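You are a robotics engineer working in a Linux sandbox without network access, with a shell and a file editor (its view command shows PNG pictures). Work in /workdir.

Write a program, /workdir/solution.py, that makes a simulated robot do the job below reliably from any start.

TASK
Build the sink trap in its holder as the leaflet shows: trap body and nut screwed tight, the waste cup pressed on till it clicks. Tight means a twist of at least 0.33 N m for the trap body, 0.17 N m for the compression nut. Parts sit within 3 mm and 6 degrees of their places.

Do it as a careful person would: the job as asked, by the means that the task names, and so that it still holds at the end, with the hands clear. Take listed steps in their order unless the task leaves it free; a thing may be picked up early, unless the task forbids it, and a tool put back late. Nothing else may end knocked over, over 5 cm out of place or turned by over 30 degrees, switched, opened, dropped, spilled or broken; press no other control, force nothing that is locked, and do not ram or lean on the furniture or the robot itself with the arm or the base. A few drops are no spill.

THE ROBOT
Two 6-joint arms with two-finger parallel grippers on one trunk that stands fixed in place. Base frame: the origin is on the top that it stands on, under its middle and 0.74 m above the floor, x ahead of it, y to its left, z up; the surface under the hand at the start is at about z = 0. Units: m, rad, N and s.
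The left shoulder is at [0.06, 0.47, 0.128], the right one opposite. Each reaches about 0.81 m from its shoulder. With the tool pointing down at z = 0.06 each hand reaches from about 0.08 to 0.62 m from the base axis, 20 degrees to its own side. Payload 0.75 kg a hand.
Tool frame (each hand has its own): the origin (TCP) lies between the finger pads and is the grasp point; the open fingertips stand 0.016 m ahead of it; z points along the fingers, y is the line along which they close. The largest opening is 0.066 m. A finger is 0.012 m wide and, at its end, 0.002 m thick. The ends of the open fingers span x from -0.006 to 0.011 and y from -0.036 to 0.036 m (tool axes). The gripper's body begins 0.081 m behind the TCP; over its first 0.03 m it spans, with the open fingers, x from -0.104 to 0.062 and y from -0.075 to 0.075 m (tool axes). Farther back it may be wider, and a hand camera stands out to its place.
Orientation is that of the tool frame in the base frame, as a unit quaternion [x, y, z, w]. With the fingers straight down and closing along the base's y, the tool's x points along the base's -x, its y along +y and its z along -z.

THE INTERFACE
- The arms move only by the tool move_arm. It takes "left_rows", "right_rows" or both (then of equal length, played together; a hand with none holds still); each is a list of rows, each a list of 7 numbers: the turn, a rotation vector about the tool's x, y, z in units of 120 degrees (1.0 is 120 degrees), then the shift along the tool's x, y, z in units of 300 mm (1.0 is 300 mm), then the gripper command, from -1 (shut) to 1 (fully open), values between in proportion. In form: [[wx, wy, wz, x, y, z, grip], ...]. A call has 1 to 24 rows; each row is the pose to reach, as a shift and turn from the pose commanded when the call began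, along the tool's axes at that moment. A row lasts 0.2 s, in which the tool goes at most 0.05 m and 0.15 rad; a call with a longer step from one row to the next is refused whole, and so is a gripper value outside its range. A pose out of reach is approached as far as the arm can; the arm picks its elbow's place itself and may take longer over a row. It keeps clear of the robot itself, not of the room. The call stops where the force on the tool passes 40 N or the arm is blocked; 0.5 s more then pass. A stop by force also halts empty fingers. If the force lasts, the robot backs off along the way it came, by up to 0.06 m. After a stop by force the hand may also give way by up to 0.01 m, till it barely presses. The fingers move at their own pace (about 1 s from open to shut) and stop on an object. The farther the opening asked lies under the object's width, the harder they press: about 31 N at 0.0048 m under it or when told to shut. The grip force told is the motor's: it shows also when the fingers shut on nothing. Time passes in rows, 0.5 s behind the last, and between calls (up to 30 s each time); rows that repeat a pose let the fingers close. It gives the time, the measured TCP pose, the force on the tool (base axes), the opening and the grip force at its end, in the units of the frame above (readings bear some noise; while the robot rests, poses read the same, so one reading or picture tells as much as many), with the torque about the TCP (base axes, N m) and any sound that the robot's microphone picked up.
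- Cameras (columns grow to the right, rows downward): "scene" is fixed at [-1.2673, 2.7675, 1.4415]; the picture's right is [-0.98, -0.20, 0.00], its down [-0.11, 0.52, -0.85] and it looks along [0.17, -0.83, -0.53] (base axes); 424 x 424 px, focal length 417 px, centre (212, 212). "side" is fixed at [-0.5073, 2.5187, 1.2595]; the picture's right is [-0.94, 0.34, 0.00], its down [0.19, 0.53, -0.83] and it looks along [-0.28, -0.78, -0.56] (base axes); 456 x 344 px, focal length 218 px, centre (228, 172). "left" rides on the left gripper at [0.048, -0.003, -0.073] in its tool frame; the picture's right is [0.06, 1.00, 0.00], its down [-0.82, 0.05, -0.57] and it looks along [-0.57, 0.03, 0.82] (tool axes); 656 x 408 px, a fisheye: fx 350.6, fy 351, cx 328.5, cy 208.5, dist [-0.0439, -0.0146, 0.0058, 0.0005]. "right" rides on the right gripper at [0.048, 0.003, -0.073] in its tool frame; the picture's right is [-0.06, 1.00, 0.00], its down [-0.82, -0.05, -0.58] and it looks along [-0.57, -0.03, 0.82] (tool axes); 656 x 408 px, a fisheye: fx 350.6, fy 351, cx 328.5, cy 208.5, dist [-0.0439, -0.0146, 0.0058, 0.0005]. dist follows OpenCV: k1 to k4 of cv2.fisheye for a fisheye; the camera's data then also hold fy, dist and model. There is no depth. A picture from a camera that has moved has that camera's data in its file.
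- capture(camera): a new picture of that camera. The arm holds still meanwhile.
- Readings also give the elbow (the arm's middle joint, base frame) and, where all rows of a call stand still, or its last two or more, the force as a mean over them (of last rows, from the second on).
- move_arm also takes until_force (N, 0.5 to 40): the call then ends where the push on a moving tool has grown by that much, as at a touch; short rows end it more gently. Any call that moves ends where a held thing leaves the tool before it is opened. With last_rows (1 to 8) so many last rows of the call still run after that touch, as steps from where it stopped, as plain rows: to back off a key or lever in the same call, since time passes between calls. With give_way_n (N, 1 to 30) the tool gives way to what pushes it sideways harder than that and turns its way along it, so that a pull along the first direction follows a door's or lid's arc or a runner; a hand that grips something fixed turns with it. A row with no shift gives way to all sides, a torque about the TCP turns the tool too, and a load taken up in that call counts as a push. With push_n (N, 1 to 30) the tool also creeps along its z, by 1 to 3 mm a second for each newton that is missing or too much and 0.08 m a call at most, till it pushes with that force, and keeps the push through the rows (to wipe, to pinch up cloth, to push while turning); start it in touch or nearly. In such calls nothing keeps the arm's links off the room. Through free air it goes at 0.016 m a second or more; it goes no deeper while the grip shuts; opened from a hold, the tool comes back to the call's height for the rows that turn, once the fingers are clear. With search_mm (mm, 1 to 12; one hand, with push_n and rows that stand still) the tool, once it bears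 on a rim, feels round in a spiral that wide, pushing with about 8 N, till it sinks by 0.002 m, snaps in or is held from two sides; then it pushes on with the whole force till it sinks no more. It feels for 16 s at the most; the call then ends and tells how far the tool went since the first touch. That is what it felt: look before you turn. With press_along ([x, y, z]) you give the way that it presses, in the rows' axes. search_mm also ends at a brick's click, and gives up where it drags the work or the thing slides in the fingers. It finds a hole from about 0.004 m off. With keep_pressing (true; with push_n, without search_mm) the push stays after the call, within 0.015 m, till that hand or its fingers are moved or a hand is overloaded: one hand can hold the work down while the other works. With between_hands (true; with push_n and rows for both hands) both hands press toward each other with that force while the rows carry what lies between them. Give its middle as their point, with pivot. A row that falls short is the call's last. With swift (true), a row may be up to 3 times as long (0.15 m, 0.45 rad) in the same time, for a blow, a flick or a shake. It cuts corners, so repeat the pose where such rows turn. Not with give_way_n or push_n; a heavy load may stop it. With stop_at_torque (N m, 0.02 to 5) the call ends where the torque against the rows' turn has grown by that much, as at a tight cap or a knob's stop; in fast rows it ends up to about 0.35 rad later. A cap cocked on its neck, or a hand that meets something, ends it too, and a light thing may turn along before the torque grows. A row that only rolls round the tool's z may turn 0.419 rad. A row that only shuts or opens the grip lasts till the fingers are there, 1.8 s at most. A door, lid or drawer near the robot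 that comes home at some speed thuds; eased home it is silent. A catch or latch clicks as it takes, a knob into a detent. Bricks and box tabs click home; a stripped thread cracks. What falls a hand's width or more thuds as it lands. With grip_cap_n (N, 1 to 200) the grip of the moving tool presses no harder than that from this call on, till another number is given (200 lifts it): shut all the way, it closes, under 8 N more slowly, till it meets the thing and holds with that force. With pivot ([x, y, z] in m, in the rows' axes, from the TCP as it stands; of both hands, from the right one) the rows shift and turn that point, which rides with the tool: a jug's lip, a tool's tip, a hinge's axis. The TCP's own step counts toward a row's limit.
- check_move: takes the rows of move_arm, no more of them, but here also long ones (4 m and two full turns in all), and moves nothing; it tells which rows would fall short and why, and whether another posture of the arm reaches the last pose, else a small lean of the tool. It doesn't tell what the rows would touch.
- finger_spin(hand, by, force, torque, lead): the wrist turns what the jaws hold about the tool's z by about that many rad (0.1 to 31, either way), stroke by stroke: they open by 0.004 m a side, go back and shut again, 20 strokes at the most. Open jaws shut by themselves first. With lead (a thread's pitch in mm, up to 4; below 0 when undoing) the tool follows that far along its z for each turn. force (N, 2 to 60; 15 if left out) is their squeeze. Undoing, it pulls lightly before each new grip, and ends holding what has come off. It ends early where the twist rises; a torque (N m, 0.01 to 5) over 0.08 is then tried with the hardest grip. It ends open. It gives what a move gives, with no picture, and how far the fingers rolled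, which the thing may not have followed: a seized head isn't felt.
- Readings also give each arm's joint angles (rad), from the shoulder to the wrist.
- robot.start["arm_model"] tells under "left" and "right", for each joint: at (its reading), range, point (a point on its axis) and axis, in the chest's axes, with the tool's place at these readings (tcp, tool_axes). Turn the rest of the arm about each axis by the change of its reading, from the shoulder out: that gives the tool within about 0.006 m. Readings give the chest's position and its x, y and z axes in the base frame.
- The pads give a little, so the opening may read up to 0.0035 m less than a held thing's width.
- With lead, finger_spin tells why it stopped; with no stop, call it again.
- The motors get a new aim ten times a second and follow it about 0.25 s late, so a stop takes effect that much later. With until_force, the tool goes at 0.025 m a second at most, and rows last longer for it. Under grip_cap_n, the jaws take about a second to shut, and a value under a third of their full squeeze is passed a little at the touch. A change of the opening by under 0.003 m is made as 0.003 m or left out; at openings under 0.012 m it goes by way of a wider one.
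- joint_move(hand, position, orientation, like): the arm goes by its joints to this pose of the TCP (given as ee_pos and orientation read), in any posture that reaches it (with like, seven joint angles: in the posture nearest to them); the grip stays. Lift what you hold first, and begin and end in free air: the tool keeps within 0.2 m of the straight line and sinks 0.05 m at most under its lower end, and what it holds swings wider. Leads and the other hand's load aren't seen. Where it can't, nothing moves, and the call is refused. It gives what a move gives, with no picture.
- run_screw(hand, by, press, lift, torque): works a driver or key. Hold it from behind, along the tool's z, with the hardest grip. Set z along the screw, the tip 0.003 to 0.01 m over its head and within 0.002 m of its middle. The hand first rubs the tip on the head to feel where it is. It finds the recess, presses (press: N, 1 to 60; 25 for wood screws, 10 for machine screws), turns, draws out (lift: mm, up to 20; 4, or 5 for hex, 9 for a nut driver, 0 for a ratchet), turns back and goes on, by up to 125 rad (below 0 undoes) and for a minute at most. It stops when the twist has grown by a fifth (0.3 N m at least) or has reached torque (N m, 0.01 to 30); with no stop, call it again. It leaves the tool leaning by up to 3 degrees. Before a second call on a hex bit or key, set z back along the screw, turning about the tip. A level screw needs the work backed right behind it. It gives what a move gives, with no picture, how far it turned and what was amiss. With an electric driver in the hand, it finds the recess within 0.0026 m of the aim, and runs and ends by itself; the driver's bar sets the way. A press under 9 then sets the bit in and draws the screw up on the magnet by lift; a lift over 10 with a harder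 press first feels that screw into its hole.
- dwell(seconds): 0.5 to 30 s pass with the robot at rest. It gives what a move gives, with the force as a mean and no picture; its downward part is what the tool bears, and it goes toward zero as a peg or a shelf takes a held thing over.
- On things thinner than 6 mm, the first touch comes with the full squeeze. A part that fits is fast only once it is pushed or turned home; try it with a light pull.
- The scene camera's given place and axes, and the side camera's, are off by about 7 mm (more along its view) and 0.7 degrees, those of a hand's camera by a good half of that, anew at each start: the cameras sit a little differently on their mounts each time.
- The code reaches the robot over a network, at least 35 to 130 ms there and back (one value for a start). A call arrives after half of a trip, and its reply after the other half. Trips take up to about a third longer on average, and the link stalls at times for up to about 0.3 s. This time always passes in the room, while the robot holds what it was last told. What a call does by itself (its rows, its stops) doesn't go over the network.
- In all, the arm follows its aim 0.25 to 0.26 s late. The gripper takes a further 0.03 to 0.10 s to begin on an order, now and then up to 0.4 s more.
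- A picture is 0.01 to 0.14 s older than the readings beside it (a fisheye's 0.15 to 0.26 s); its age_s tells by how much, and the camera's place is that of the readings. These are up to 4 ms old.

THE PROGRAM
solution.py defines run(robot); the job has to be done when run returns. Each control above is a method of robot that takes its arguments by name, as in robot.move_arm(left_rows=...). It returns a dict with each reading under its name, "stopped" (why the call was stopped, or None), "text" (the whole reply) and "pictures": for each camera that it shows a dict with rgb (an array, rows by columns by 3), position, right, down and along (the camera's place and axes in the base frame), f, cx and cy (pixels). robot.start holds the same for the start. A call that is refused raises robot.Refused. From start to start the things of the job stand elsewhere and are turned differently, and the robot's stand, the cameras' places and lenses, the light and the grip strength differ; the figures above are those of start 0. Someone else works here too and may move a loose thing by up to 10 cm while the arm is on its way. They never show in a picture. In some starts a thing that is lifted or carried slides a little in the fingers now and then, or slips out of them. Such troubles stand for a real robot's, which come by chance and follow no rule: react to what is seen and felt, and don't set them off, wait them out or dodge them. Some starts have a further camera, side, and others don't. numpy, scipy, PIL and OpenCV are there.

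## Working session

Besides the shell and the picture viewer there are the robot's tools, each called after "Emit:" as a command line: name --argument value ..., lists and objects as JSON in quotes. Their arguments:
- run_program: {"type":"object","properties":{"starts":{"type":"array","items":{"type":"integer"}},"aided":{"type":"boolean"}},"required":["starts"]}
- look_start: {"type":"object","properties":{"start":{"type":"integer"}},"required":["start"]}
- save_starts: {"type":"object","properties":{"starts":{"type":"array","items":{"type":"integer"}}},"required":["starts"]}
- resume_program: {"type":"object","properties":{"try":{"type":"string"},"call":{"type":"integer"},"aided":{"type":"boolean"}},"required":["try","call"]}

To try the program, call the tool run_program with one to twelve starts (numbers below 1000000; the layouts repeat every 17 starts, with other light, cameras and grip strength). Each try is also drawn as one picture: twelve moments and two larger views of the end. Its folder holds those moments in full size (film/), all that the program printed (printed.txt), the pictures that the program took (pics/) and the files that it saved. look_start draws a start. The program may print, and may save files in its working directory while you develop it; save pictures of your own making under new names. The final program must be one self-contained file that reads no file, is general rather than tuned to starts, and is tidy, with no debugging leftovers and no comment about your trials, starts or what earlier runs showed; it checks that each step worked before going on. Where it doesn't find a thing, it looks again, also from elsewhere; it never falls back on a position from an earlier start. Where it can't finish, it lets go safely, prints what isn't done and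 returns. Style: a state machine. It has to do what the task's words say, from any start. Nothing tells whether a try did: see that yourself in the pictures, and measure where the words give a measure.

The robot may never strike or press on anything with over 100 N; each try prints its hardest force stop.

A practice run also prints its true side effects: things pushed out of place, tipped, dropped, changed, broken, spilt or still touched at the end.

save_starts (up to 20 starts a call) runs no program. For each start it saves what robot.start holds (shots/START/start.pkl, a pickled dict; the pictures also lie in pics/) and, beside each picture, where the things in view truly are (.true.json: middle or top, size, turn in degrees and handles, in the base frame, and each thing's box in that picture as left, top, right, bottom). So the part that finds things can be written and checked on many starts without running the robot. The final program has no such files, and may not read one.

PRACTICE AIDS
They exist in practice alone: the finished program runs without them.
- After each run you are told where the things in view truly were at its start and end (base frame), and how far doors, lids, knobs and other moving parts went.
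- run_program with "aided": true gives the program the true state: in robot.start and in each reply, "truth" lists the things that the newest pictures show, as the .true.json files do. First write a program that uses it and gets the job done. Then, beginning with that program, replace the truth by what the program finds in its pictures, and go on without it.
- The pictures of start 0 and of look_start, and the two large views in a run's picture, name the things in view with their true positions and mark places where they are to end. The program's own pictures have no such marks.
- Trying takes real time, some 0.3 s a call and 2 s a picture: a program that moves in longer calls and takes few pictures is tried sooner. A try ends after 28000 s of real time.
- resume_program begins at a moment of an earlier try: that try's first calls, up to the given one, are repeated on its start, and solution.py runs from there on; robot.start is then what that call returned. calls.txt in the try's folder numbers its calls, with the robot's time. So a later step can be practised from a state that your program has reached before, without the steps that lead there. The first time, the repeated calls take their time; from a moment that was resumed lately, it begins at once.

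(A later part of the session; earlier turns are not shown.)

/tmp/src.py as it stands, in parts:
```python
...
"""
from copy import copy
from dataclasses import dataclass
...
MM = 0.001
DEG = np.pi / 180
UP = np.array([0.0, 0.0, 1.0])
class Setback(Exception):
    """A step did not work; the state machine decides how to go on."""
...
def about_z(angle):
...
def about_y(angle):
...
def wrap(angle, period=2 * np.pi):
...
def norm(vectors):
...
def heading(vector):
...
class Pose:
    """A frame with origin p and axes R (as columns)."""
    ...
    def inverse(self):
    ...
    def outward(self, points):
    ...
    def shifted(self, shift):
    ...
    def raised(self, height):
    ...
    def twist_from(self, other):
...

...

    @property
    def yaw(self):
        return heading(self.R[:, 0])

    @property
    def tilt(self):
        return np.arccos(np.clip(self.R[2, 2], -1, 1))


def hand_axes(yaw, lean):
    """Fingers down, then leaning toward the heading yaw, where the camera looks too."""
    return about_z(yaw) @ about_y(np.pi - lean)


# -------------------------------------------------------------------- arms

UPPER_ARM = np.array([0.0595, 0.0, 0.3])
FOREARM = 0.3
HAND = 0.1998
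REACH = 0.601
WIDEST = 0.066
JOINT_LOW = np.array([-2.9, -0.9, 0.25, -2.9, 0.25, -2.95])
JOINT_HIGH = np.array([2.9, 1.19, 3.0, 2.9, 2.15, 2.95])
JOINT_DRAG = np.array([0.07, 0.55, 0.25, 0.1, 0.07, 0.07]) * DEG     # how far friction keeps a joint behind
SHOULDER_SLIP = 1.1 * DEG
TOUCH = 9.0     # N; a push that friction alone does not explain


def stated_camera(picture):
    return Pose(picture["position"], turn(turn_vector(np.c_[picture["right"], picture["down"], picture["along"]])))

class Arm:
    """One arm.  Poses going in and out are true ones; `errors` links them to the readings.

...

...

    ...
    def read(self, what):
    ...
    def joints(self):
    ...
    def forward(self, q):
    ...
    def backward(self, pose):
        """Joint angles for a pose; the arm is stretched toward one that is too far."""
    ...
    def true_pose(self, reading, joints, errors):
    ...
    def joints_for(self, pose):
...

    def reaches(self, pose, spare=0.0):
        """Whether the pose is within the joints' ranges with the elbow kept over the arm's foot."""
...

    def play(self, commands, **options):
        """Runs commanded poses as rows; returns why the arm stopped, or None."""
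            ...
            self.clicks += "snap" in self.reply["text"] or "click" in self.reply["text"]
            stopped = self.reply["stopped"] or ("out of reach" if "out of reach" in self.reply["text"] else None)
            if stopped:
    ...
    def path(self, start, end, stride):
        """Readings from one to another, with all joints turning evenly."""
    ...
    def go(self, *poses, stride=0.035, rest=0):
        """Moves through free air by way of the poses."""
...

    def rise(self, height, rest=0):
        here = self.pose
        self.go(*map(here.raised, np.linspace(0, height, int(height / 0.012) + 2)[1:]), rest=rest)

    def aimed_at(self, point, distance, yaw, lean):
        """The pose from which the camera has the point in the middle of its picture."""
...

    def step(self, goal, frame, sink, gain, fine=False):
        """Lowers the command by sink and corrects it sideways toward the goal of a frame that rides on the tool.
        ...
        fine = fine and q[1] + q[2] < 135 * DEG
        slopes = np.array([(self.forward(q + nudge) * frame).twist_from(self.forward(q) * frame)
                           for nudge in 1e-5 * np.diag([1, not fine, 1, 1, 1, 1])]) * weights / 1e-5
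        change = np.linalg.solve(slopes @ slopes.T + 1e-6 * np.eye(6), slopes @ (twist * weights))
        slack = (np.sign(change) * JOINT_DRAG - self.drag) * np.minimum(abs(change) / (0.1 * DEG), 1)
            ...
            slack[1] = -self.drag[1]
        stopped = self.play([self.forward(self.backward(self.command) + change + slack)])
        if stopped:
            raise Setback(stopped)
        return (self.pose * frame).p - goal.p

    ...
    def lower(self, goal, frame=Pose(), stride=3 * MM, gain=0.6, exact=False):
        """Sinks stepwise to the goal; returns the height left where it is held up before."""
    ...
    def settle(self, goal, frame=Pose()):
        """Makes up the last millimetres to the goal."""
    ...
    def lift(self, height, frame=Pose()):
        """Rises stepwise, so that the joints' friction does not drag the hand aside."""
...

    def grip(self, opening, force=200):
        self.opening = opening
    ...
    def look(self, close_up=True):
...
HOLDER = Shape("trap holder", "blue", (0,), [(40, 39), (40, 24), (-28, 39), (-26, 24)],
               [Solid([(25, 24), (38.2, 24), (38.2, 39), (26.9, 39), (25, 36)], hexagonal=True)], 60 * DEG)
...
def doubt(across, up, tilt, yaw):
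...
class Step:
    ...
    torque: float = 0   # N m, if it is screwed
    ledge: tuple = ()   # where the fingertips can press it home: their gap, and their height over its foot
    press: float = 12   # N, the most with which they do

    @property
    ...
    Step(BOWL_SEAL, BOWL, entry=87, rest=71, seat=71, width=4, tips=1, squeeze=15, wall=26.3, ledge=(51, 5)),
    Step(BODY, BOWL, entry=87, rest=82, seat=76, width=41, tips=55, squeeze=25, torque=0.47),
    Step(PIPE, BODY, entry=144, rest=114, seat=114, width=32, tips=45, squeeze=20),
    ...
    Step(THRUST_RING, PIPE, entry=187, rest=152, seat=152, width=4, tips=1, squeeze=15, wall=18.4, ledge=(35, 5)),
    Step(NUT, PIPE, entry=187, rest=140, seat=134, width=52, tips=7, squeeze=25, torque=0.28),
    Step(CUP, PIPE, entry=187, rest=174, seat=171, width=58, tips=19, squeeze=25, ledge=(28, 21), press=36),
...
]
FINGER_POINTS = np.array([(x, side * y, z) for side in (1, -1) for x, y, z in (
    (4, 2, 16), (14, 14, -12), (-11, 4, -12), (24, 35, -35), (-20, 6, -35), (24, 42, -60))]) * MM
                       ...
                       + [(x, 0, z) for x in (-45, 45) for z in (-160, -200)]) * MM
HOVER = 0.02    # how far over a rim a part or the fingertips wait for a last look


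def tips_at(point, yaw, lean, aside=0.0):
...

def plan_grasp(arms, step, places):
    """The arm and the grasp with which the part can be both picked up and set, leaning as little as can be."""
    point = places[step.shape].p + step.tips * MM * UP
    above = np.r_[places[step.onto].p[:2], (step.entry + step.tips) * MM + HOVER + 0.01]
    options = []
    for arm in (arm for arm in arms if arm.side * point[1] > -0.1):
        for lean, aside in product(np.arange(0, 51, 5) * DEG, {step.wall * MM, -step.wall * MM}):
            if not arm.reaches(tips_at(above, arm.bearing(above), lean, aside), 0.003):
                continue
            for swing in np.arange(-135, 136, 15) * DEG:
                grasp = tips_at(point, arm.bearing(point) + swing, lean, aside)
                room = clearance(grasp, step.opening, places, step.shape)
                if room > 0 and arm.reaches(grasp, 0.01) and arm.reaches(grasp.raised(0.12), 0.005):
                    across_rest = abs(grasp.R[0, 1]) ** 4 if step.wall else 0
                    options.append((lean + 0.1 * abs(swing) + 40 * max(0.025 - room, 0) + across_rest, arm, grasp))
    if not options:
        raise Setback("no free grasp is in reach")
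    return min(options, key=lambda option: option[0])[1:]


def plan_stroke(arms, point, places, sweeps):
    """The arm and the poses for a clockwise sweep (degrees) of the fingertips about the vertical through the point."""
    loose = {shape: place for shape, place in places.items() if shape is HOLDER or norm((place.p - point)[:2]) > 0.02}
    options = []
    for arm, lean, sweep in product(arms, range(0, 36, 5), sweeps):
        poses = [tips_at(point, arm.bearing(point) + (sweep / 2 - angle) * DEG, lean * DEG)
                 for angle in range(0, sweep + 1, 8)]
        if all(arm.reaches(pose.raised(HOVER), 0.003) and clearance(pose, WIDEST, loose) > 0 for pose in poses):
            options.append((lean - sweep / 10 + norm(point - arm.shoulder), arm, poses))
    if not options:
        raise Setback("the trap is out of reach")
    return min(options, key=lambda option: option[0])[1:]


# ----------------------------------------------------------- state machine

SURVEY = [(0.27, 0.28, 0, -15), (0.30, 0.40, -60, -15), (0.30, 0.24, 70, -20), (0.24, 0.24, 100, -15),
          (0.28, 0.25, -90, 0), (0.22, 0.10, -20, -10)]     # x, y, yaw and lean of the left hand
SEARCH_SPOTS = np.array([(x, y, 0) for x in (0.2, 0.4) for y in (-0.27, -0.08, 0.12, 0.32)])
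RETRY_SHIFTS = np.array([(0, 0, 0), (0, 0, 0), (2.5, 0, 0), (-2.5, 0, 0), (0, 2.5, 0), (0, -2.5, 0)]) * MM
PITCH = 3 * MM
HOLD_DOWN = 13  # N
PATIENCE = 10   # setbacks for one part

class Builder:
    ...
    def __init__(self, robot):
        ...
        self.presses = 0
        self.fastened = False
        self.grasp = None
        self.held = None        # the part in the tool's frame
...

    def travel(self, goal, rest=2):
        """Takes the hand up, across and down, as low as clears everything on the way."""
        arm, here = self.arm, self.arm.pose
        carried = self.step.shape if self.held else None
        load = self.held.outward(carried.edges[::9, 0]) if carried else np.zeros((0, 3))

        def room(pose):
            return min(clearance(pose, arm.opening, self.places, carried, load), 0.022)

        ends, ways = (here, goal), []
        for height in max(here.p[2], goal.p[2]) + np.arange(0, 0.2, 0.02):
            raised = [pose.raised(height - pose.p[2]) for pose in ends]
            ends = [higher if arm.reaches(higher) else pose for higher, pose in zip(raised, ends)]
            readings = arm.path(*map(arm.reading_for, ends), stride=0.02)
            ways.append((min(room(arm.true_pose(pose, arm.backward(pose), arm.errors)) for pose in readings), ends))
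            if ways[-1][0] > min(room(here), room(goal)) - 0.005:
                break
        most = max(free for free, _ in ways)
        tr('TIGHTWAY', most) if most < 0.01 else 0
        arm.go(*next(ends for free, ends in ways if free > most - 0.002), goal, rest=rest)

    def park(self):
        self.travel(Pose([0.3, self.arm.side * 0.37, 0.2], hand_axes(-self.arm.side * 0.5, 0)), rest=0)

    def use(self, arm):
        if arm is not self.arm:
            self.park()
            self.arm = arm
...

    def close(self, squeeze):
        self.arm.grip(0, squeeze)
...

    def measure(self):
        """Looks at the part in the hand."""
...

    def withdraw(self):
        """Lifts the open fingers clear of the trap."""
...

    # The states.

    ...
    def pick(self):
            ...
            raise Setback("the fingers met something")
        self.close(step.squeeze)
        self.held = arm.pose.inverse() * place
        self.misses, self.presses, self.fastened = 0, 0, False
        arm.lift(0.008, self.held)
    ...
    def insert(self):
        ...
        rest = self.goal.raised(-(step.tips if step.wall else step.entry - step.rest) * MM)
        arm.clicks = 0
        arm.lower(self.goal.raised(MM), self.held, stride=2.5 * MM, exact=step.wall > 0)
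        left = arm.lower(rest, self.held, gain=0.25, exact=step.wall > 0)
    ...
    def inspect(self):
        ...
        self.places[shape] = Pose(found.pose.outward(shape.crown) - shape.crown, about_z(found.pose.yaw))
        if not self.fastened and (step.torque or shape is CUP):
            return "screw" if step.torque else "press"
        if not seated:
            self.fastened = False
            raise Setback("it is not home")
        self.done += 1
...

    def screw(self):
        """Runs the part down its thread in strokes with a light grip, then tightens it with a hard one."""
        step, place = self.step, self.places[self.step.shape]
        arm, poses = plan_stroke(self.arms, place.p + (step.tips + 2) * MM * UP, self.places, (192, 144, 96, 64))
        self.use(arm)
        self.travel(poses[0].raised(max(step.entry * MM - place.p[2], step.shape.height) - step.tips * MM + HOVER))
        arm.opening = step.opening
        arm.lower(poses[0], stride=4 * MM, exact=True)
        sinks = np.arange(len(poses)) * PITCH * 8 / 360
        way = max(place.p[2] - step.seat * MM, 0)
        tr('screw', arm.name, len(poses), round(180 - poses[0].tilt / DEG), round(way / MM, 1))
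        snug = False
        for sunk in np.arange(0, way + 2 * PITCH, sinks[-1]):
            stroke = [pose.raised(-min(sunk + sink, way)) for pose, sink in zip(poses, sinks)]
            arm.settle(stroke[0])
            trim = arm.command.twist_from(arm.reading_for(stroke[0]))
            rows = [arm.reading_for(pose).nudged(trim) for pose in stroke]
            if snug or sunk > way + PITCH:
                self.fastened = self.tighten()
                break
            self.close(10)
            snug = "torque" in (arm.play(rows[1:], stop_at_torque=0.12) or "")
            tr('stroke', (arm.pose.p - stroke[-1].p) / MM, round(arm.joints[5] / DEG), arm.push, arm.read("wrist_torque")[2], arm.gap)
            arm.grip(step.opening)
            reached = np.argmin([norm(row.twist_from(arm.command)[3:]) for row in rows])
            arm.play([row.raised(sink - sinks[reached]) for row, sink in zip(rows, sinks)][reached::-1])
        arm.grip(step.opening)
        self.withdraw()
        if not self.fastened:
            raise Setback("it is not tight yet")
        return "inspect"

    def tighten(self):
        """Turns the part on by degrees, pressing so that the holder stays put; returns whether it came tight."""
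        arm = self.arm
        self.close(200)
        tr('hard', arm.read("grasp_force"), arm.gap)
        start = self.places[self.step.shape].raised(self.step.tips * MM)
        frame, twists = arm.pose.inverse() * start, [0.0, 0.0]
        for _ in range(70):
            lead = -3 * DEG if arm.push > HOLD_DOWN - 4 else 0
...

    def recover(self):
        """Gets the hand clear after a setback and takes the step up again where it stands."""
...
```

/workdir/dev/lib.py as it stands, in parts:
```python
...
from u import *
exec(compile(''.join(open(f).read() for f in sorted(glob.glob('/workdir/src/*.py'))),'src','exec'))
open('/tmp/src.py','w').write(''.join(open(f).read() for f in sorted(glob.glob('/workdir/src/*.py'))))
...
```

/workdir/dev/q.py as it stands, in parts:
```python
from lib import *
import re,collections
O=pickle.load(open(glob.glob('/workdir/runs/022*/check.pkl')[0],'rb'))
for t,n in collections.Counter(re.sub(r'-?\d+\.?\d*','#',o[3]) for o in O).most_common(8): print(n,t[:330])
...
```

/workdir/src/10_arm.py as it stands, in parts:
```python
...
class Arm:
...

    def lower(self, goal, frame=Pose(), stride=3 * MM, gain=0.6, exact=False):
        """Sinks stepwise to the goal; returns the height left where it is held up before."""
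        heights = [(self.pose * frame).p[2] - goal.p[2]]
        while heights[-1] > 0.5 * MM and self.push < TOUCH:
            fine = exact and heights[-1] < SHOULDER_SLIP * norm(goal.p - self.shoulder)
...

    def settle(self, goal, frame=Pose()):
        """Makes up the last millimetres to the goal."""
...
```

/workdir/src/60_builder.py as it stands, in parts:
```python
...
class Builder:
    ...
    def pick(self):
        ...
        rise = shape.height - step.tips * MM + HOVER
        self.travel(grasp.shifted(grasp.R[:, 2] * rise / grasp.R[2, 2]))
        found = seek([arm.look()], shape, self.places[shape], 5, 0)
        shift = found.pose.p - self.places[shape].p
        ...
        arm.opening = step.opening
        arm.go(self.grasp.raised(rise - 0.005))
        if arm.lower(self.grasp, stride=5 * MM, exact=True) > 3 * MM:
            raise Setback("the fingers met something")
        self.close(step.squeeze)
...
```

```bash
cd /workdir && cp -r src /tmp/src_021 && python3 - <<'E'
import re
def sub(f,a,b):
    s=open(f).read(); assert s.count(a)==1,(f,a,s.count(a)); open(f,'w').write(s.replace(a,b))
def between(f,a,b,new):
    s=open(f).read(); i=s.index(a); j=s.index(b,i+1) if b else len(s); open(f,'w').write(s[:i]+new+s[j:])
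open('/workdir/dev/ed.py','w').write('''
def sub(f,a,b):
    s=open(f).read(); assert s.count(a)==1,(f,a,s.count(a)); open(f,'w').write(s.replace(a,b))
def between(f,a,b,new):
    s=open(f).read(); i=s.index(a); j=s.index(b,i+1) if b else len(s); open(f,'w').write(s[:i]+new+s[j:])
H,A,S,V,C,P,B=['/workdir/src/'+n+'.py' for n in '00_head 10_arm 20_shapes 30_vision 40_calib 50_plan 60_builder'.split()]
''')
H,A,S,V,C,P,B=['/workdir/src/'+n+'.py' for n in '00_head 10_arm 20_shapes 30_vision 40_calib 50_plan 60_builder'.split()]
sub(H,"from copy import copy","import re\nfrom copy import copy")
sub(A,'''TOUCH = 9.0     # N; a push that friction alone does not explain
''','''STIFFNESS = 250     # N m per rad, of shoulder and elbow
TOUCH = 9.0         # N; a push that friction alone does not explain
FINGERTIPS = np.array([0, 0, 0.016])
FINGER_POINTS = np.array([(x, side * y, z) for side in (1, -1) for x, y, z in (
    (4, 2, 16), (14, 14, -12), (-11, 4, -12), (24, 35, -35), (-20, 6, -35), (24, 42, -60))]) * MM
HAND_POINTS = np.array([(x, y, z) for x in (-104, -70, -35, 0, 30, 62) for y in (-75, -38, 0, 38, 75)
                        for z in (-81, -125)] + [(55, y, -68) for y in (-20, 20)]
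                       + [(x, 0, z) for x in (-45, 45) for z in (-160, -200)]) * MM
''')
between(P,"FINGER_POINTS = ","HOVER = ","")
sub(A,'''class Arm:''','''def shortfall(reply, last_row):
    """Why a move did not get to its last row, or None."""
    missed = re.search(r"out of reach[^(]*", reply["text"])
    return reply["stopped"] or ("out of reach" if missed and re.search(rf"\\b{last_row}\\b", missed[0]) else None)


class Arm:''')
sub(A,'''self.reply["stopped"] or ("out of reach" if "out of reach" in self.reply["text"] else None)''','shortfall(self.reply, len(rows))')
between(A,"    def reaches(","    def play(",'''    def leeway(self, pose):
        """How far the hand is from meeting the arm's foot, and the elbow from standing out sideways over it."""
        q = self.joints_for(pose)
        overhang = self.side * UPPER_ARM[2] * np.sin(q[1]) * np.sin(self.sense * q[0])
        points = pose.outward(np.vstack([HAND_POINTS, FINGER_POINTS])) - self.shoulder
        return min(0.1 - overhang, np.maximum(norm(points[:, :2]), points[:, 2]).min() - 0.08)

    def reaches(self, pose, spare=0.002):
        q = self.joints_for(pose)
        reading = self.forward(q)
        wrist = reading.p - HAND * reading.R[:, 2] - self.shoulder
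        return bool(norm(wrist) < REACH - spare and norm(wrist[:2]) > 0.1
                    and np.all(q > JOINT_LOW) and np.all(q < JOINT_HIGH) and self.leeway(pose) > 0)

    def within_reach(self, pose):
        """The pose leant about the fingertips as little as brings it into reach, or None."""
        tips = Pose(pose.outward(FINGERTIPS), about_z(self.bearing(pose.p)))
        poses = (tips * Pose(R=about_y(lean * DEG)) * tips.inverse() * pose for lean in sorted(range(-30, 31), key=abs))
        return next(filter(self.reaches, poses), None)

''')
between(A,"    def rise(","    def aimed_at",'''    def rise(self, height, rest=0):
        poses = map(self.pose.raised, np.linspace(0, height, int(height / 0.012) + 2)[1:])
        self.go(*filter(None, map(self.within_reach, poses)), rest=rest)

''')
between(A,"    def step(","    def step(" ,"") if 0 else None
sub(A,'''    def step(self''','''    def slopes(self, frame):
        """The twist of a frame that rides on the tool, for a turn of each joint."""
        q = self.joints
        return np.array([(self.forward(q + nudge) * frame).twist_from(self.forward(q) * frame)
                         for nudge in 1e-5 * np.eye(6)]) / 1e-5

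    def bend(self, change):
        """Changes the commanded joint angles."""
        stopped = self.play([self.forward(self.backward(self.command) + change)])
        if stopped:
            raise Setback(stopped)

    def step(self''')
sub(A,'''        slopes = np.array([(self.forward(q + nudge) * frame).twist_from(self.forward(q) * frame)
                           for nudge in 1e-5 * np.diag([1, not fine, 1, 1, 1, 1])]) * weights / 1e-5
''','''        slopes = np.diag([1, not fine, 1, 1, 1, 1]) @ self.slopes(frame) * weights
''')
sub(A,'''        stopped = self.play([self.forward(self.backward(self.command) + change + slack)])
        if stopped:
            raise Setback(stopped)
''','''        self.bend(change + slack)
''')
sub(A,'''    def grip(self''','''    def bear_down(self, force):
        """Adds to the joints' torques till the hand presses straight down with the force, sinks in or hears a click."""
        depth, clicks = self.pose.p[2] - 0.012, self.clicks
        for _ in range(25):
            if self.push < force and self.pose.p[2] > depth and self.clicks == clicks:
                self.bend(-2 * self.slopes(Pose())[:, 2] / STIFFNESS)

    def ease_off(self):
        """Takes the command back to where the hand stands."""
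        self.play(self.path(self.command, self.reading, 0.01))

    def roll(self, angle, **options):
        """Rolls the wrist alone; above 0 is clockwise as seen from over it."""
        angles = np.linspace(0, angle, int(abs(angle) / (13 * DEG)) + 2)[1:]
        return self.play([self.command * Pose(R=about_z(part)) for part in angles], **options)

    def grip(self''')
between(P,"def plan_grasp","",'''def plan_grasp(arms, step, places):
    """The arm and the grasp with which the part can be both picked up and set, leaning as little as can be."""
    point = places[step.shape].p + step.tips * MM * UP
    above = np.r_[places[step.onto].p[:2], (step.entry + step.tips) * MM + HOVER + 0.01]
    options = []
    for arm in (arm for arm in arms if arm.side * point[1] > -0.1):
        for lean, aside in product(np.arange(0, 51, 5) * DEG, {step.wall * MM, -step.wall * MM}):
            if not arm.reaches(tips_at(above, arm.bearing(above), lean, aside), 0.003):
                continue
            for swing in np.arange(-135, 136, 15) * DEG:
                grasp = tips_at(point, arm.bearing(point) + swing, lean, aside)
                room = min(clearance(grasp, step.opening, places, step.shape), arm.leeway(grasp) + 0.015)
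                if room > 0 and arm.reaches(grasp, 0.01) and arm.reaches(grasp.raised(0.055), 0.005):
                    across_rest = abs(grasp.R[0, 1]) ** 4 if step.wall else 0
                    options.append((lean + 0.1 * abs(swing) + 40 * max(0.025 - room, 0) + across_rest, arm, grasp))
    if not options:
        raise Setback("no free grasp is in reach")
    return min(options, key=lambda option: option[0])[1:]


def plan_stroke(arms, point, places, sweeps, yaw=None):
    """The arm, its pose with the fingertips astride the point, and the widest sweep by which it can roll from there.

    Where a yaw is given, the fingers close across it.
    """
    loose = {shape: place for shape, place in places.items() if shape is HOLDER or norm((place.p - point)[:2]) > 0.02}
    options = []
    for arm in arms:
        bearing = arm.bearing(point)
        upright = arm.within_reach(Pose(point + FINGERTIPS + LAST_DROP * UP, hand_axes(bearing, 0)))
        for sweep in np.array(sweeps if upright else []) * DEG:
            rolls = np.arange(-90, 91, 30) * DEG - sweep / 2 if yaw is None else wrap(bearing - yaw + np.r_[0, np.pi])
            for roll in rolls:
                poses = [upright * Pose(R=about_z(roll + angle)) for angle in np.linspace(0, sweep, 9)]
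                room = min(clearance(pose.raised(-LAST_DROP), WIDEST, loose) for pose in poses)
                if room > -0.015 and all(map(arm.reaches, poses)):
                    cost = norm(point - arm.shoulder) - 20 * upright.tilt - 0.3 * sweep + 0.1 * abs(roll + sweep / 2)
                    options.append((cost - 100 * min(room, 0), arm, poses[0].raised(-LAST_DROP), sweep))
    if not options:
        raise Setback("the trap is out of reach")
    return min(options, key=lambda option: option[0])[1:]
''')
sub(P,'''HOVER = 0.02    # how far over a rim a part or the fingertips wait for a last look
''','''HOVER = 0.02        # how far over a rim a part or the fingertips wait for a last look
LAST_DROP = 0.01    # the least way down that is made stepwise
''')
sub(P,'''    ledge: tuple = ()   # where the fingertips can press it home: their gap, and their height over its foot
    press: float = 12   # N, the most with which they do
''','''    ledge: tuple = ()   # where the fingertips press or turn it home: their gap, and their height over its foot
    press: float = 12   # N, the most with which they bear down then
''')
sub(P,"squeeze=25, torque=0.47)","squeeze=25, torque=0.47, ledge=(50, 23),\n         press=18)")
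sub(P,"squeeze=25, torque=0.28)","squeeze=25, torque=0.28, ledge=(52, 9))")
between(B,"    def travel(","    def park(",'''    def travel(self, goal, rest=2):
        """Takes the hand up, across and down, as low as clears everything on the way."""
        arm, ends = self.arm, (self.arm.pose, goal)
        carried = self.step.shape if self.held else None
        load = self.held.outward(carried.edges[::9, 0]) if carried else np.zeros((0, 3))

        def room(pose):
            return min(clearance(pose, arm.opening, self.places, carried, load), arm.leeway(pose) + 0.015)

        def lack(pose):
            wanted = min(HOVER, *(free + 0.3 * norm(pose.p - end.p) for end, free in zip(ends, rooms)))
            return max(wanted - 0.005 - room(pose), 0)

        rooms, corners, ways = [room(end) for end in ends], ends, []
        for height in max(end.p[2] for end in ends) + np.arange(0, 0.2, 0.02):
            corners = [arm.within_reach(end.raised(height - end.p[2])) or last for end, last in zip(ends, corners)]
            readings = arm.path(*map(arm.reading_for, corners), stride=0.02)
            ways.append((max(lack(arm.true_pose(pose, arm.backward(pose), arm.errors)) for pose in readings), corners))
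            if not ways[-1][0]:
                break
        least = min(short for short, _ in ways)
        tr('TIGHTWAY', least, rooms) if least else 0
        if least > HOVER:
            raise Setback("there is no free way")
        arm.go(*next(corners for short, corners in ways if short < least + 0.002), goal, rest=rest)

''')
between(B,"    def close(","    def measure(",'''    def close(self, width, squeeze):
        self.arm.grip(0, squeeze)
        if abs(self.arm.gap / MM - width + 1) > min(3.5, width / 2):
            raise Setback("the fingers did not close on it")

''')
sub(B,"self.close(step.squeeze)","self.close(step.width, step.squeeze)")
between(B,"    def withdraw(","    # The states.",'''    @property
    def headroom(self):
        """The height of the tool at which the fingertips are clear of the trap."""
        return max(self.step.entry * MM, self.step.rest * MM + self.step.shape.height) + FINGERTIPS[2] + HOVER

    def straddle(self, height, opening, sweeps, yaw=None):
        """Brings the fingertips to just over that height on the trap's axis; returns their goal and a free sweep."""
        point = np.r_[self.places[self.step.shape].p[:2], height]
        arm, pose, sweep = plan_stroke(self.arms, point, self.places, sweeps, yaw)
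        self.use(arm)
        way = [arm.within_reach(pose.raised(rise)) for rise in np.linspace(self.headroom - pose.p[2], LAST_DROP, 5)]
        if not all(way):
            raise Setback("the trap is out of reach")
        tr('straddle', arm.name, round(180 - pose.tilt / DEG), round(sweep / DEG), round(arm.joints_for(pose)[5] / DEG))
        arm.opening = opening
        self.travel(way[0], rest=1)
        arm.settle(way[0])
        for stage in way[1:]:
            arm.lower(stage, stride=5 * MM)
        return pose, sweep

    def withdraw(self):
        """Lifts the open fingers clear of the trap."""
        arm = self.arm
        arm.lift(0.02 if arm.reaches(arm.pose.raised(0.03)) else 0.004)
        arm.rise(max(self.headroom - arm.pose.p[2], 0.005))
        arm.opening = WIDEST

''')
between(B,"    def screw(","    def recover(",'''    def screw(self):
        """Runs the part down its thread in strokes, with a light grip, till it is snug."""
        step, foot = self.step, self.places[self.step.shape].p[2]
        pose, sweep = self.straddle(foot + (step.tips + 2) * MM, step.opening, (192, 144, 96))
        arm, way = self.arm, max(foot - step.seat * MM, 0)
        arm.lower(pose, exact=True)
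        for sunk in np.arange(0, way + 1.5 * PITCH, PITCH * sweep / (2 * np.pi)):
            arm.settle(pose.raised(-min(sunk, way)))
            start = arm.backward(arm.command)[5]
            self.close(step.width, 12)
            stopped = arm.roll(sweep, stop_at_torque=0.12)
            tr('stroke', (arm.pose.p - pose.raised(-min(sunk, way)).p) / MM, round(arm.joints[5] / DEG), arm.push, arm.read("wrist_torque")[2], arm.gap)
            arm.grip(step.opening)
            if stopped:
                break
            arm.roll(arm.sense * (start - arm.backward(arm.command)[5]))
        self.snug = True
        self.withdraw()
        return "inspect"

    def tighten(self):
        """Turns the part on by degrees with the hardest grip, bearing down so that the holder stays put."""
        step, place = self.step, self.places[self.step.shape]
        width, height = step.ledge
        outlet = place.yaw if step.shape.period else None
        pose, sweep = self.straddle((step.seat + height) * MM, (width + 12) * MM, (45, 25), outlet)
        arm, twists = self.arm, [0.0, 0.0]
        if arm.lower(pose, exact=True) > 4 * MM:
            raise Setback("the fingers met something")
        self.close(width, 200)
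        tr('hard', arm.read("grasp_force"), arm.gap, (arm.pose.p - pose.p) / MM)
        arm.bear_down(step.press)
        while min(twists[-2:]) < step.torque and len(twists) * NOTCH < sweep:
            arm.roll(NOTCH if twists[-1] < step.torque else 0)
            twists.append(arm.read("wrist_torque")[2])
            tr('tighten', 0, 0, '%d/%d' % (100 * twists[-1], arm.push))
        tr('turned', (arm.pose.twist_from(pose) / doubt(1, 1, 1, 1))[[0, 1, 2, 5]], arm.gap, arm.read("wrist_force"))
        self.fastened = self.snug = min(twists[-2:]) >= step.torque
        arm.ease_off()
        arm.grip((width + 12) * MM)
        self.withdraw()
        if not self.fastened:
            raise Setback("it is not tight yet")
        return "inspect"

    def press(self):
        """Presses the part home with the fingertips; the cup has to click."""
        step = self.step
        gap, height = step.ledge
        self.presses += 1
        pose, _ = self.straddle((step.seat + height) * MM, gap * MM, (0,))
        left = self.arm.lower(pose, stride=4 * MM)
        if not any(arm.clicks for arm in self.arms):
            self.arm.bear_down(step.press)
        tr('press', round(left / MM, 1), (self.arm.pose.p - pose.p) / MM, self.arm.read("wrist_force"))
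        self.fastened = any(arm.clicks for arm in self.arms) or step.shape is not CUP
        self.arm.ease_off()
        self.withdraw()
        if not self.fastened:
            raise Setback("it did not click")
        return "inspect"

''')
sub(B,"HOLD_DOWN = 13  # N\n","NOTCH = 1.2 * DEG\n")
sub(B,"        self.fastened = False\n        self.grasp","        self.snug = self.fastened = False\n        self.grasp")
sub(B,"self.misses, self.presses, self.fastened = 0, 0, False","self.misses, self.presses, self.snug, self.fastened = 0, 0, False, False")
sub(B,"        arm.clicks = 0\n        arm.lower(self.goal","        for listener in self.arms:\n            listener.clicks = 0\n        arm.lower(self.goal")
sub(B,'''        if not self.fastened and (step.torque or shape is CUP):
            return "screw" if step.torque else "press"
        if not seated:
            self.fastened = False
''','''        if step.torque and not self.snug:
            return "screw"
        if step.torque and seated and not self.fastened:
            return "tighten"
        if shape is CUP and not self.fastened:
            return "press"
        if not seated:
            self.snug = self.fastened = False
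''')
E
cat > dev/p1.py <<'E'
from lib import *
st=pickle.load(open('/workdir/shots/0/start.pkl','rb'))
for s in range(17):
    T=truth(s); B=Builder(Rb(st)); B.places={BY[n]:tfoot(t) for n,t in T.items() if n in BY}
    out=[];t0=time.time()
    for k,step in enumerate(STEPS):
        B.done=k
        if step.shape in B.places:
            p=B.places[step.shape].p; a=min(B.arms,key=lambda a:norm(p-a.shoulder))
            vs=[plan_view(a,p+step.shape.height/2*UP,.18,sw,B.places) for sw in(-28,28)]
            d=''.join('!' if v is None else '+' if norm((v*a.mount).p-p)>.23 else '' for v in vs)
            try:
                arm,g=plan_grasp(B.arms,step,B.places)
                d+='%s%d/%d/%d'%(arm.name[0],round(180-g.tilt/DEG),round(wrap(heading(g.R[:,1])-np.pi/2-arm.bearing(p))/DEG),min(99,clearance(g,step.opening,B.places,step.shape)/MM))
            except Setback as e: d+='NONE'
            if k in(3,7,8,9) or 'NONE' in d or '!' in d: out.append(d)
        B.places[step.shape]=Pose(B.on_axis(step.rest))
        top=B.on_axis(max(step.seat+step.shape.height/MM,step.entry))
        if any(plan_view(arm,top,.17,sw,B.places) is None for sw in(-28,28)): out.append('NOVIEW')
        if step.torque or step.shape is CUP:
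            a,p,sw=plan_stroke(B.arms,B.on_axis(step.rest+step.tips+2),B.places,(192,144,96) if step.torque else (0,)); out.append('[%s%d:%d]'%(a.name[0],round(180-p.tilt/DEG),round(sw/DEG)))
        if step.shape is BODY:
            o=''
            for yaw in range(0,180,15):
                try: a,p,sw=plan_stroke(B.arms,B.on_axis(99),B.places,(45,25),yaw*DEG); o+=a.name[0] if p.tilt>3.13 else a.name[0].upper()
                except Setback: o+='-'
            out.append(o)
    print(s,*out,'%.0fs'%(time.time()-t0))
E
cd dev; OMP_NUM_THREADS=1 python3 p1.py
```

```text
0 l0/0/99 [l0:192] llllllllllll r25/-45/25 [l0:192] r30/-30/30 [l0:0] r30/-45/38 2s
1 l5/0/99 [r0:192] lrrrrrrrrlll r45/-135/28 [r0:192] +r20/-45/22 [r0:0] r5/-45/27 2s
2 l0/0/99 [l0:192] llllllllllll r35/-45/31 [l0:192] r40/-30/22 [l3:0] r40/-30/31 1s
3 l0/0/99 [l0:192] llllllllllll r20/-75/30 [l0:192] r20/-45/38 [l0:0] r25/-45/25 2s
4 l0/0/99 [l0:192] llrrrrrrllll r40/-135/32 [l0:192] +r5/60/15 [l0:0] +r10/-105/29 2s
5 l0/0/99 [l0:192] llllllllllll r25/-60/29 [l0:192] r25/-30/32 [l0:0] r30/-45/36 1s
6 l0/0/99 [l0:192] llllllllllll r35/-135/40 [l0:192] r25/-30/34 [l0:0] r25/-45/35 2s
7 l0/0/99 [l0:192] llrrrrrrllll r10/-105/25 [l0:192] +r20/-60/27 [l0:0] r15/-60/25 2s
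8 l10/0/99 [r1:192] llrrrrrrllll r15/-75/29 [r2:192] +r20/-60/23 [r8:0] r20/-60/26 2s
9 l0/0/99 [l0:192] llllllllllll r25/-60/25 [l0:192] r25/-15/27 [l0:0] r30/-30/29 2s
10 l10/-75/99 [l0:192] lllrrrrlllll r10/-105/23 [l0:192] +r20/-60/24 [l0:0] r15/-60/24 1s
11 l0/0/99 [r0:192] rrrrrrrrllll r45/-120/12 [r0:192] +r0/60/16 [r0:0] r0/-60/31 2s
12 l5/0/99 [r0:192] lrrrrrrrrlll r40/-135/32 [r0:192] r0/60/16 [r0:0] +r5/-105/27 2s
13 l0/0/99 [l0:192] llllllllllll r25/-45/39 [l0:192] r30/-30/26 [l0:0] r30/-30/24 2s
14 l0/0/99 [l0:192] llllllllllll r25/-60/30 [l0:192] r25/-30/30 [l0:0] r30/-45/38 2s
15 l10/0/99 [l2:192] llllllllllll r20/-105/30 [l3:192] +r25/-45/18 [l9:0] r30/-60/28 2s
16 l5/0/99 [r0:192] lrrrrrrrrlll r0/-60/22 [r0:192] +r0/60/16 [r0:0] r5/-45/26 2s
```

```bash
cd /workdir/dev && python3 - <<'E'
from ed import *
sub(A,"min(0.1 - overhang","min(0.11 - overhang")
sub(P,"arm.reaches(grasp.raised(0.055), 0.005)","arm.reaches(grasp.raised(LAST_DROP))")
sub(B,'''        self.travel(grasp.shifted(grasp.R[:, 2] * rise / grasp.R[2, 2]))
''','''        self.travel(arm.within_reach(grasp.shifted(grasp.R[:, 2] * rise / grasp.R[2, 2])))
''')
sub(B,'''        arm.go(self.grasp.raised(rise - 0.005))
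        if arm.lower(self.grasp, stride=5 * MM, exact=True) > 3 * MM:
''','''        arm.go(arm.within_reach(self.grasp.raised(rise - 0.005)))
        if arm.descend(self.grasp) > 3 * MM:
''')
sub(A,'''        """The pose leant about the fingertips as little as brings it into reach, or None."""''','''        """The pose leant about the fingertips as little as brings it into reach."""''')
sub(A,'''        return next(filter(self.reaches, poses), None)
''','''        for leant in filter(self.reaches, poses):
            return leant
        raise Setback("out of reach")
''')
sub(A,"self.go(*filter(None, map(self.within_reach, poses)), rest=rest)","self.go(*map(self.within_reach, poses), rest=rest)")
sub(A,'''    def settle(self''','''    def descend(self, goal, exact=True):
        """Lowers the empty hand to the goal, leaning on the way where the reach asks for it."""
        for height in np.arange(LAST_DROP, self.pose.p[2] - goal.p[2], LAST_DROP)[::-1]:
            self.lower(self.within_reach(goal.raised(height + 0.004)).raised(-0.004), stride=5 * MM, until=0.004)
        return self.lower(goal, stride=4 * MM, exact=exact)

    def settle(self''')
sub(A,"gain=0.6, exact=False):","gain=0.6, exact=False, until=0.5 * MM):")
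sub(A,"while heights[-1] > 0.5 * MM and","while heights[-1] > until and")
sub(P,"LAST_DROP = 0.01    # the least way down that is made stepwise\n","")
sub(A,"FINGERTIPS = ","LAST_DROP = 0.01    # the end of a way down, which has to be straight\nFINGERTIPS = ")
between(B,"    def straddle(","    def withdraw(",'''    def straddle(self, height, opening, sweeps, yaw=None):
        """Brings the fingers over the trap; returns their pose at that height on its axis, and a free sweep."""
        point = np.r_[self.places[self.step.shape].p[:2], height]
        arm, pose, sweep = plan_stroke(self.arms, point, self.places, sweeps, yaw)
        tr('straddle', arm.name, round(180 - pose.tilt / DEG), round(sweep / DEG), round(arm.joints_for(pose)[5] / DEG))
        self.use(arm)
        over = arm.within_reach(pose.raised(self.headroom - pose.p[2]))
        arm.opening = opening
        self.travel(over, rest=1)
        arm.settle(over)
        return pose, sweep

''')
sub(B,'''        arm.lower(pose, exact=True)
        for sunk''','''        arm.descend(pose)
        for sunk''')
sub(B,"if arm.lower(pose, exact=True) > 4 * MM","if arm.descend(pose) > 4 * MM")
sub(B,"left = self.arm.lower(pose, stride=4 * MM)","left = self.arm.descend(pose, exact=False)")
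sub(B,'''            corners = [arm.within_reach(end.raised(height - end.p[2])) or last for end, last in zip(ends, corners)]
''','''            corners = [corner(end.raised(height - end.p[2]), last) for end, last in zip(ends, corners)]
''')
sub(B,'''        rooms, corners, ways''','''        def corner(pose, fallback):
            try:
                return arm.within_reach(pose)
            except Setback:
                return fallback

        rooms, corners, ways''')
sub(B,"arm.leeway(pose) + 0.015)","3 * arm.leeway(pose) + 0.015)")
E
OMP_NUM_THREADS=1 python3 p1.py | cut -d' ' -f1,5 | tr '\n' ' '
```

```text
0 r25/-45/25 1 r0/15/22 2 r35/-45/31 3 r20/-75/30 4 r20/-90/14 5 r25/-60/29 6 r20/-105/18 7 r10/-90/28 8 r15/-75/29 9 r25/15/25 10 r10/-105/23 11 r0/15/8 12 r0/15/11 13 r25/-45/39 14 r25/-60/30 15 r20/-90/26 16 r0/-60/22 
```

```bash
cd /workdir && ./mk.py from=021_start11:3screw
```

```text
resume /workdir/runs/021_start11/ck/311_3screw.pkl
```

Emit:
resume_program --try "021_start11" --call 311 --aided true

```text
start 11: the program ran to its end; ended at 1079 s after 670 calls; force stops 0; side effects: none; picture: runs/023_start11/film.png
truly, at the start (base frame, m): trap holder middle [0.194, -0.049, 0.02], turned -80.0 degrees; trap bowl middle [0.339, 0.263, 0.035], turned -92.0 degrees; sediment catcher middle [0.335, 0.143, 0.034], turned -92.0 degrees; bowl seal middle [0.25, 0.146, 0.015], turned -92.0 degrees; inlet pipe middle [0.334, -0.234, 0.041], turned -89.0 degrees; pipe seal middle [0.249, -0.235, 0.016], turned -89.0 degrees; thrust ring middle [0.169, -0.237, 0.015], turned -89.0 degrees; strainer basket middle [0.258, -0.345, 0.02], turned -89.0 degrees; trap body middle [0.184, 0.265, 0.038], turned 23.0 degrees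; compression nut middle [0.173, -0.378, 0.018], turned -41.0 degrees; waste cup middle [0.336, -0.344, 0.024], turned -89.0 degrees; sink trap leaflet middle [0.55, -0.108, 0.133], turned -95.0 degrees; grey parts tray middle [0.262, 0.206, 0.008], turned -92.0 degrees; black parts tray middle [0.255, -0.3, 0.008], turned -89.0 degrees; yellow t-shirt middle [0.348, -0.625, 0.036], its own corners (two of the hem, then the upper outer ends) [[0.313, -0.57, 0.006], [0.327, -0.609, 0.006], [0.299, -0.704, 0.009], [0.441, -0.588, 0.005]], the middle of its top edge [0.394, -0.705, 0.013], 25% lying open; washing basket middle [0.36, -0.618, 0.038], turned -180.0 degrees
truly, at the end (base frame, m): trap holder middle [0.194, -0.049, 0.02], turned -80.0 degrees; trap bowl middle [0.194, -0.049, 0.056], turned -82.0 degrees; bowl seal middle [0.194, -0.049, 0.074], turned -150.0 degrees; inlet pipe middle [0.194, -0.049, 0.151], turned -101.0 degrees; pipe seal middle [0.195, -0.049, 0.148], turned -35.0 degrees; thrust ring middle [0.194, -0.049, 0.155], turned -34.0 degrees; strainer basket middle [0.194, -0.049, 0.208], turned -79.0 degrees; trap body middle [0.201, -0.056, 0.11], turned -47.0 degrees; compression nut middle [0.194, -0.049, 0.147], turned 167.0 degrees; waste cup middle [0.194, -0.049, 0.191], turned -98.0 degrees; black parts tray middle [0.255, -0.301, 0.008], turned -89.0 degrees; grey parts tray middle [0.262, 0.206, 0.008], turned -92.0 degrees; yellow t-shirt middle [0.348, -0.625, 0.036], its own corners (two of the hem, then the upper outer ends) [[0.313, -0.57, 0.006], [0.327, -0.609, 0.006], [0.299, -0.704, 0.009], [0.441, -0.588, 0.005]], the middle of its top edge [0.394, -0.705, 0.013], 25% lying open; washing basket middle [0.36, -0.618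, 0.038], turned -180.0 degrees; sink trap leaflet middle [0.55, -0.108, 0.133], turned -95.0 degrees
END 10finish 981
```

```bash
cd /workdir && ./c.sh 023 '.*' 'trap holder|CAR|ALI|REL|PIC|LOC'
```

```text
##### 023_start11
[3] SCR311 straddle right 0 192 -32 stroke [1 -.8 -1.5] 160 .6 .03 .0395 stroke [.3 -.4 -.6] 160 2.8 .09 .0397 stroke [1.6 -.4 -1] 159 .3 .08 .0405 stroke [1.3 -.4 .3] 159 -.1 .08 .0393 #355 move_arm: stopped in row 12 (right hand): the torque grew by the amount asked stroke [-0 -.5 -.5] 108 1.3 -.01 .0395 INS367 TIGHTWAY .0014945507426477878 [np.float64(.013583502681653509), np.float64(.02945379864704753)] inspect .6 515 [.5 .1 -.9] .4 -42 TIG372 straddle left 0 45 34 hard 30.0 .049 [.1 0 .4] 13/20 23/14 34/19 30/19 42/15 41/19 20/17 21/16 24/16 23/17 22/14 30/16 30/16 42/15 47/15 45/15 42/14 42/13 44/13 49/13 44/12 45/12 51/11 50/10 turned [-1.4 2.5 -5.4 -22.3] .0477 [-3.5 4.6 10.9] INS445 inspect .58 486 [.5 -.3 -.7] .4 -47
[4] locate .57 236 [.1 -.3 .6 -0 -0 -0] 0 pick right lean 0 .73 126 [-.1 .3 0] h.71 h.68 target .53 221 [.1 .9 .2] -1.5 INS480 h.67 miss [.2 .2 .5] INS513 inspect .67 168 [-.5 -.6 -.9] 1.6 -14
[5] locate .74 181 [.5 -.1 .1 0 -0 0] 0 pick right lean 0 .67 96 [.1 .1 -0] h.84 h.76 target .72 67 [.2 0 0] -.0 INS543 h.74 miss [-.1 .2 -.3] INS570 inspect .64 102 [.8 .5 -.7] 4.1 51
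[6] TIGHTWAY .004588336215480562 [np.float64(.021635091820502078), np.float64(.024923260381380208)] locate .54 185 [.3 -.7 -0 -0 -0 0] 0 pick right lean 0 .55 96 [.1 .4 -0] held .003 .58 [1.1 .8 .5 -4.3 -6.2 .2] held .003 .71 [.5 -.4 .2 1.8 4.4 -0] target .56 50 [-.1 -.2 -.1] -.0 INS598 h.69 miss [.4 -.5 -.2] INS619 inspect .65 114 [-0 .6 -.5] 3.6 52
[7] locate .71 316 [.6 -.5 -.5 -0 -0 -0] 0 pick right lean 0 .64 165 [-.2 .1 0] h.56 h.64 target .64 35 [-.1 -.2 -.1] .0 INS650 h.27 miss [1 -.1 -1.1] INS689 inspect .63 179 [.1 0 4.8] .2 16 SCR693 straddle right 0 192 -32 stroke [.3 -.7 -3.3] 160 .1 .04 .0505 stroke [1.1 -.3 .6] 160 .4 .06 .0507 stroke [.3 -.6 -1.5] 159 .9 .05 .0517 stroke [1.2 -.6 -.4] 159 2.2 .05 .0503 #741 move_arm: stopped in row 12 (right hand): the torque grew by the amount asked stroke [-.7 -.2 .3] 96 2.4 -.3 .0502 INS754 inspect .62 180 [.8 -.2 -1.6] .9 16 TIG759 straddle right 0 45 -18 hard 30.4 .0502 [-0 .1 -.9] 7/5 6/7 11/8 18/11 16/5 18/6 21/7 28/7 26/6 28/6 28/7 turned [-0 -.5 -1.1 -8.8] .0502 [.2 -1.4 7.9] INS809 inspect .66 183 [.4 -.2 -1.4] .8 16
[8] locate .54 408 [-.7 -.5 .8 0 0 -0] 0 pick right lean 0 .61 172 [.7 .4 -0] h.55 h.52 target .82 19 [.3 -.5 -.1] .0 INS844 h.5 miss [.3 -.5 -.5] INS871 inspect .51 393 [.8 -1.4 1.6] 1.1 -10 PRE875 straddle right 0 0 4 #900 move_arm: heard: snap press 1.1 [.2 -.3 -.5] [1.4 3.9 25.5] INS915 inspect .54 392 [.2 -2 .1] 1.0 -10
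[9] locate .59 364 [-0 -.1 .8 0 0 0] 0 pick right lean 0 .64 176 [.1 .1 -0] h.57 held .0129 .59 [.4 -.3 -.7 1.6 3.1 -.4] target .52 89 [0 .8 .2] -.0 INS949 held .0129 .53 [-3.5 -.1 -2.4 .7 -13.4 .3] miss [1 3.5 3] INS976 inspect .6 300 [-.4 .4 .6] 1.5 11
[10] FIN980 The sink trap is built.
```

```bash
cd /workdir && cat > dev/e5.py <<'E'

def experiment(B,rb):
    B.inspect()
    step=B.step; place=B.places[step.shape]; width,height=step.ledge
    pose,sweep=B.straddle((step.seat+height)*MM,(width+12)*MM,(45,25),place.yaw if step.shape.period else None)
    arm=B.arm; arm.descend(pose); B.close(width,200); arm.bear_down(step.press)
    for d,n in ((-.3,36),(.3,50),(1.5,14),(-.3,36)):
        T=[]
        for i in range(n):
            arm.roll(d*DEG); T.append(int(100*arm.read('wrist_torque')[2]))
        tr(d,T,round(arm.joints[5]/DEG,1),arm.push); arm.look()
    arm.ease_off(); arm.grip(.066); B.withdraw()
E
./mk.py from=023_start11:809_7inspect exp=dev/e5.py
```

```text
resume /workdir/runs/023_start11/ck/809_7inspect.pkl
```

Emit:
resume_program --try "023_start11" --call 809 --aided true

```text
start 11: the program ran to its end; ended at 914 s after 4 calls; force stops 0; side effects: none; picture: runs/024_start11/film.png
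truly, at the start (base frame, m): trap holder middle [0.194, -0.049, 0.02], turned -80.0 degrees; trap bowl middle [0.339, 0.263, 0.035], turned -92.0 degrees; sediment catcher middle [0.335, 0.143, 0.034], turned -92.0 degrees; bowl seal middle [0.25, 0.146, 0.015], turned -92.0 degrees; inlet pipe middle [0.334, -0.234, 0.041], turned -89.0 degrees; pipe seal middle [0.249, -0.235, 0.016], turned -89.0 degrees; thrust ring middle [0.169, -0.237, 0.015], turned -89.0 degrees; strainer basket middle [0.258, -0.345, 0.02], turned -89.0 degrees; trap body middle [0.184, 0.265, 0.038], turned 23.0 degrees; compression nut middle [0.173, -0.378, 0.018], turned -41.0 degrees; waste cup middle [0.336, -0.344, 0.024], turned -89.0 degrees; sink trap leaflet middle [0.55, -0.108, 0.133], turned -95.0 degrees; grey parts tray middle [0.262, 0.206, 0.008], turned -92.0 degrees; black parts tray middle [0.255, -0.3, 0.008], turned -89.0 degrees; yellow t-shirt middle [0.348, -0.625, 0.036], its own corners (two of the hem, then the upper outer ends) [[0.313, -0.57, 0.006], [0.327, -0.609, 0.006], [0.299, -0.704, 0.009], [0.441, -0.588, 0.005]], the middle of its top edge [0.394, -0.705, 0.013], 25% lying open; washing basket middle [0.36, -0.618, 0.038], turned -180.0 degrees
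truly, at the end (base frame, m): trap holder middle [0.194, -0.049, 0.02], turned -80.0 degrees; trap bowl middle [0.194, -0.049, 0.056], turned -82.0 degrees; bowl seal middle [0.194, -0.049, 0.074], turned -151.0 degrees; inlet pipe middle [0.194, -0.049, 0.151], turned -102.0 degrees; pipe seal middle [0.194, -0.049, 0.148], turned -35.0 degrees; strainer basket middle [0.258, -0.346, 0.02], turned -89.0 degrees; trap body middle [0.201, -0.056, 0.11], turned -48.0 degrees; compression nut middle [0.194, -0.049, 0.147], turned 167.0 degrees; waste cup middle [0.336, -0.344, 0.024], turned -89.0 degrees; grey parts tray middle [0.262, 0.206, 0.008], turned -92.0 degrees; black parts tray middle [0.255, -0.301, 0.008], turned -89.0 degrees; sink trap leaflet middle [0.55, -0.108, 0.133], turned -95.0 degrees
eep = plan_stroke(self.arms, point, self.places, sweeps, yaw)
                       ~~~~~~~~~~~^^^^^^^^^^^^^^^^^^^^^^^^^^^^^^^^^^^^^^^^^^^^
  File "solution.py", line 983, in plan_stroke
    upright = arm.within_reach(Pose(point + FINGERTIPS + LAST_DROP * UP, hand_axes(bearing, 0)))
  File "solution.py", line 252, in within_reach
    raise Setback("out of reach")
<run_path>.Setback: out of reach

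END 7inspect 813
```

```bash
cd /workdir && grep -v "^      s" runs/024*/trace.txt | sed 's/, /,/g' | cut -c1-260
```

```text
== 7inspect call 809 t 0
   view 811 [('t pipe',[0.194,-0.049],[0.114,0.187],0,-102.0),('on nut',[0.194,-0.049],[0.134,0.161],0,167.0)]
   view 813 [('t pipe',[0.194,-0.049],[0.114,0.187],0,-102.0),('on nut',[0.194,-0.049],[0.134,0.161],0,167.0)]
inspect 0.64 183 [ 0.46 -0.49 -1.  ] 0.8 16
Traceback (most recent call last):
  File "solution.py",line 1484,in run
    if 'experiment' in globals(): experiment(B,rb)
                                  ~~~~~~~~~~^^^^^^
  File "solution.py",line 1494,in experiment
    pose,sweep=B.straddle((step.seat+height)*MM,(width+12)*MM,(45,25),place.yaw if step.shape.period else None)
               ~~~~~~~~~~^^^^^^^^^^^^^^^^^^^^^^^^^^^^^^^^^^^^^^^^^^^^^^^^^^^^^^^^^^^^^^^^^^^^^^^^^^^^^^^^^^^^^^
  File "solution.py",line 1128,in straddle
    arm,pose,sweep = plan_stroke(self.arms,point,self.places,sweeps,yaw)
                       ~~~~~~~~~~~^^^^^^^^^^^^^^^^^^^^^^^^^^^^^^^^^^^^^^^^^^^^
  File "solution.py",line 983,in plan_stroke
    upright = arm.within_reach(Pose(point + FINGERTIPS + LAST_DROP * UP,hand_axes(bearing,0)))
  File "solution.py",line 252,in within_reach
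    raise Setback("out of reach")
<run_path>.Setback: out of reach
```

```bash
cd /workdir/dev && python3 - <<'E'
from ed import *
between(A,"    def within_reach(","    def play(",'''    def leanings(self, pose):
        """Those leanings of the pose about the fingertips that are in reach, the least first."""
        tips = Pose(pose.outward(FINGERTIPS), about_z(self.bearing(pose.p)))
        return filter(self.reaches, (tips * Pose(R=about_y(lean * DEG)) * tips.inverse() * pose
                                     for lean in sorted(range(-30, 31), key=abs)))

    def within_reach(self, pose):
        for leant in self.leanings(pose):
            return leant
        raise Setback("out of reach")

''')
between(B,"        def corner(","        rooms, corners","")
sub(B,"corner(end.raised(height - end.p[2]), last)","next(arm.leanings(end.raised(height - end.p[2])), last)")
sub(P,"upright = arm.within_reach(Pose(point + FINGERTIPS + LAST_DROP * UP, hand_axes(bearing, 0)))","upright = next(arm.leanings(Pose(point + FINGERTIPS + LAST_DROP * UP, hand_axes(bearing, 0))), None)")
sub('e5.py',"    B.inspect()\n","")
E
cd ..; ./mk.py from=023_start11:809_7inspect exp=dev/e5.py
```

```text
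resume /workdir/runs/023_start11/ck/809_7inspect.pkl
```

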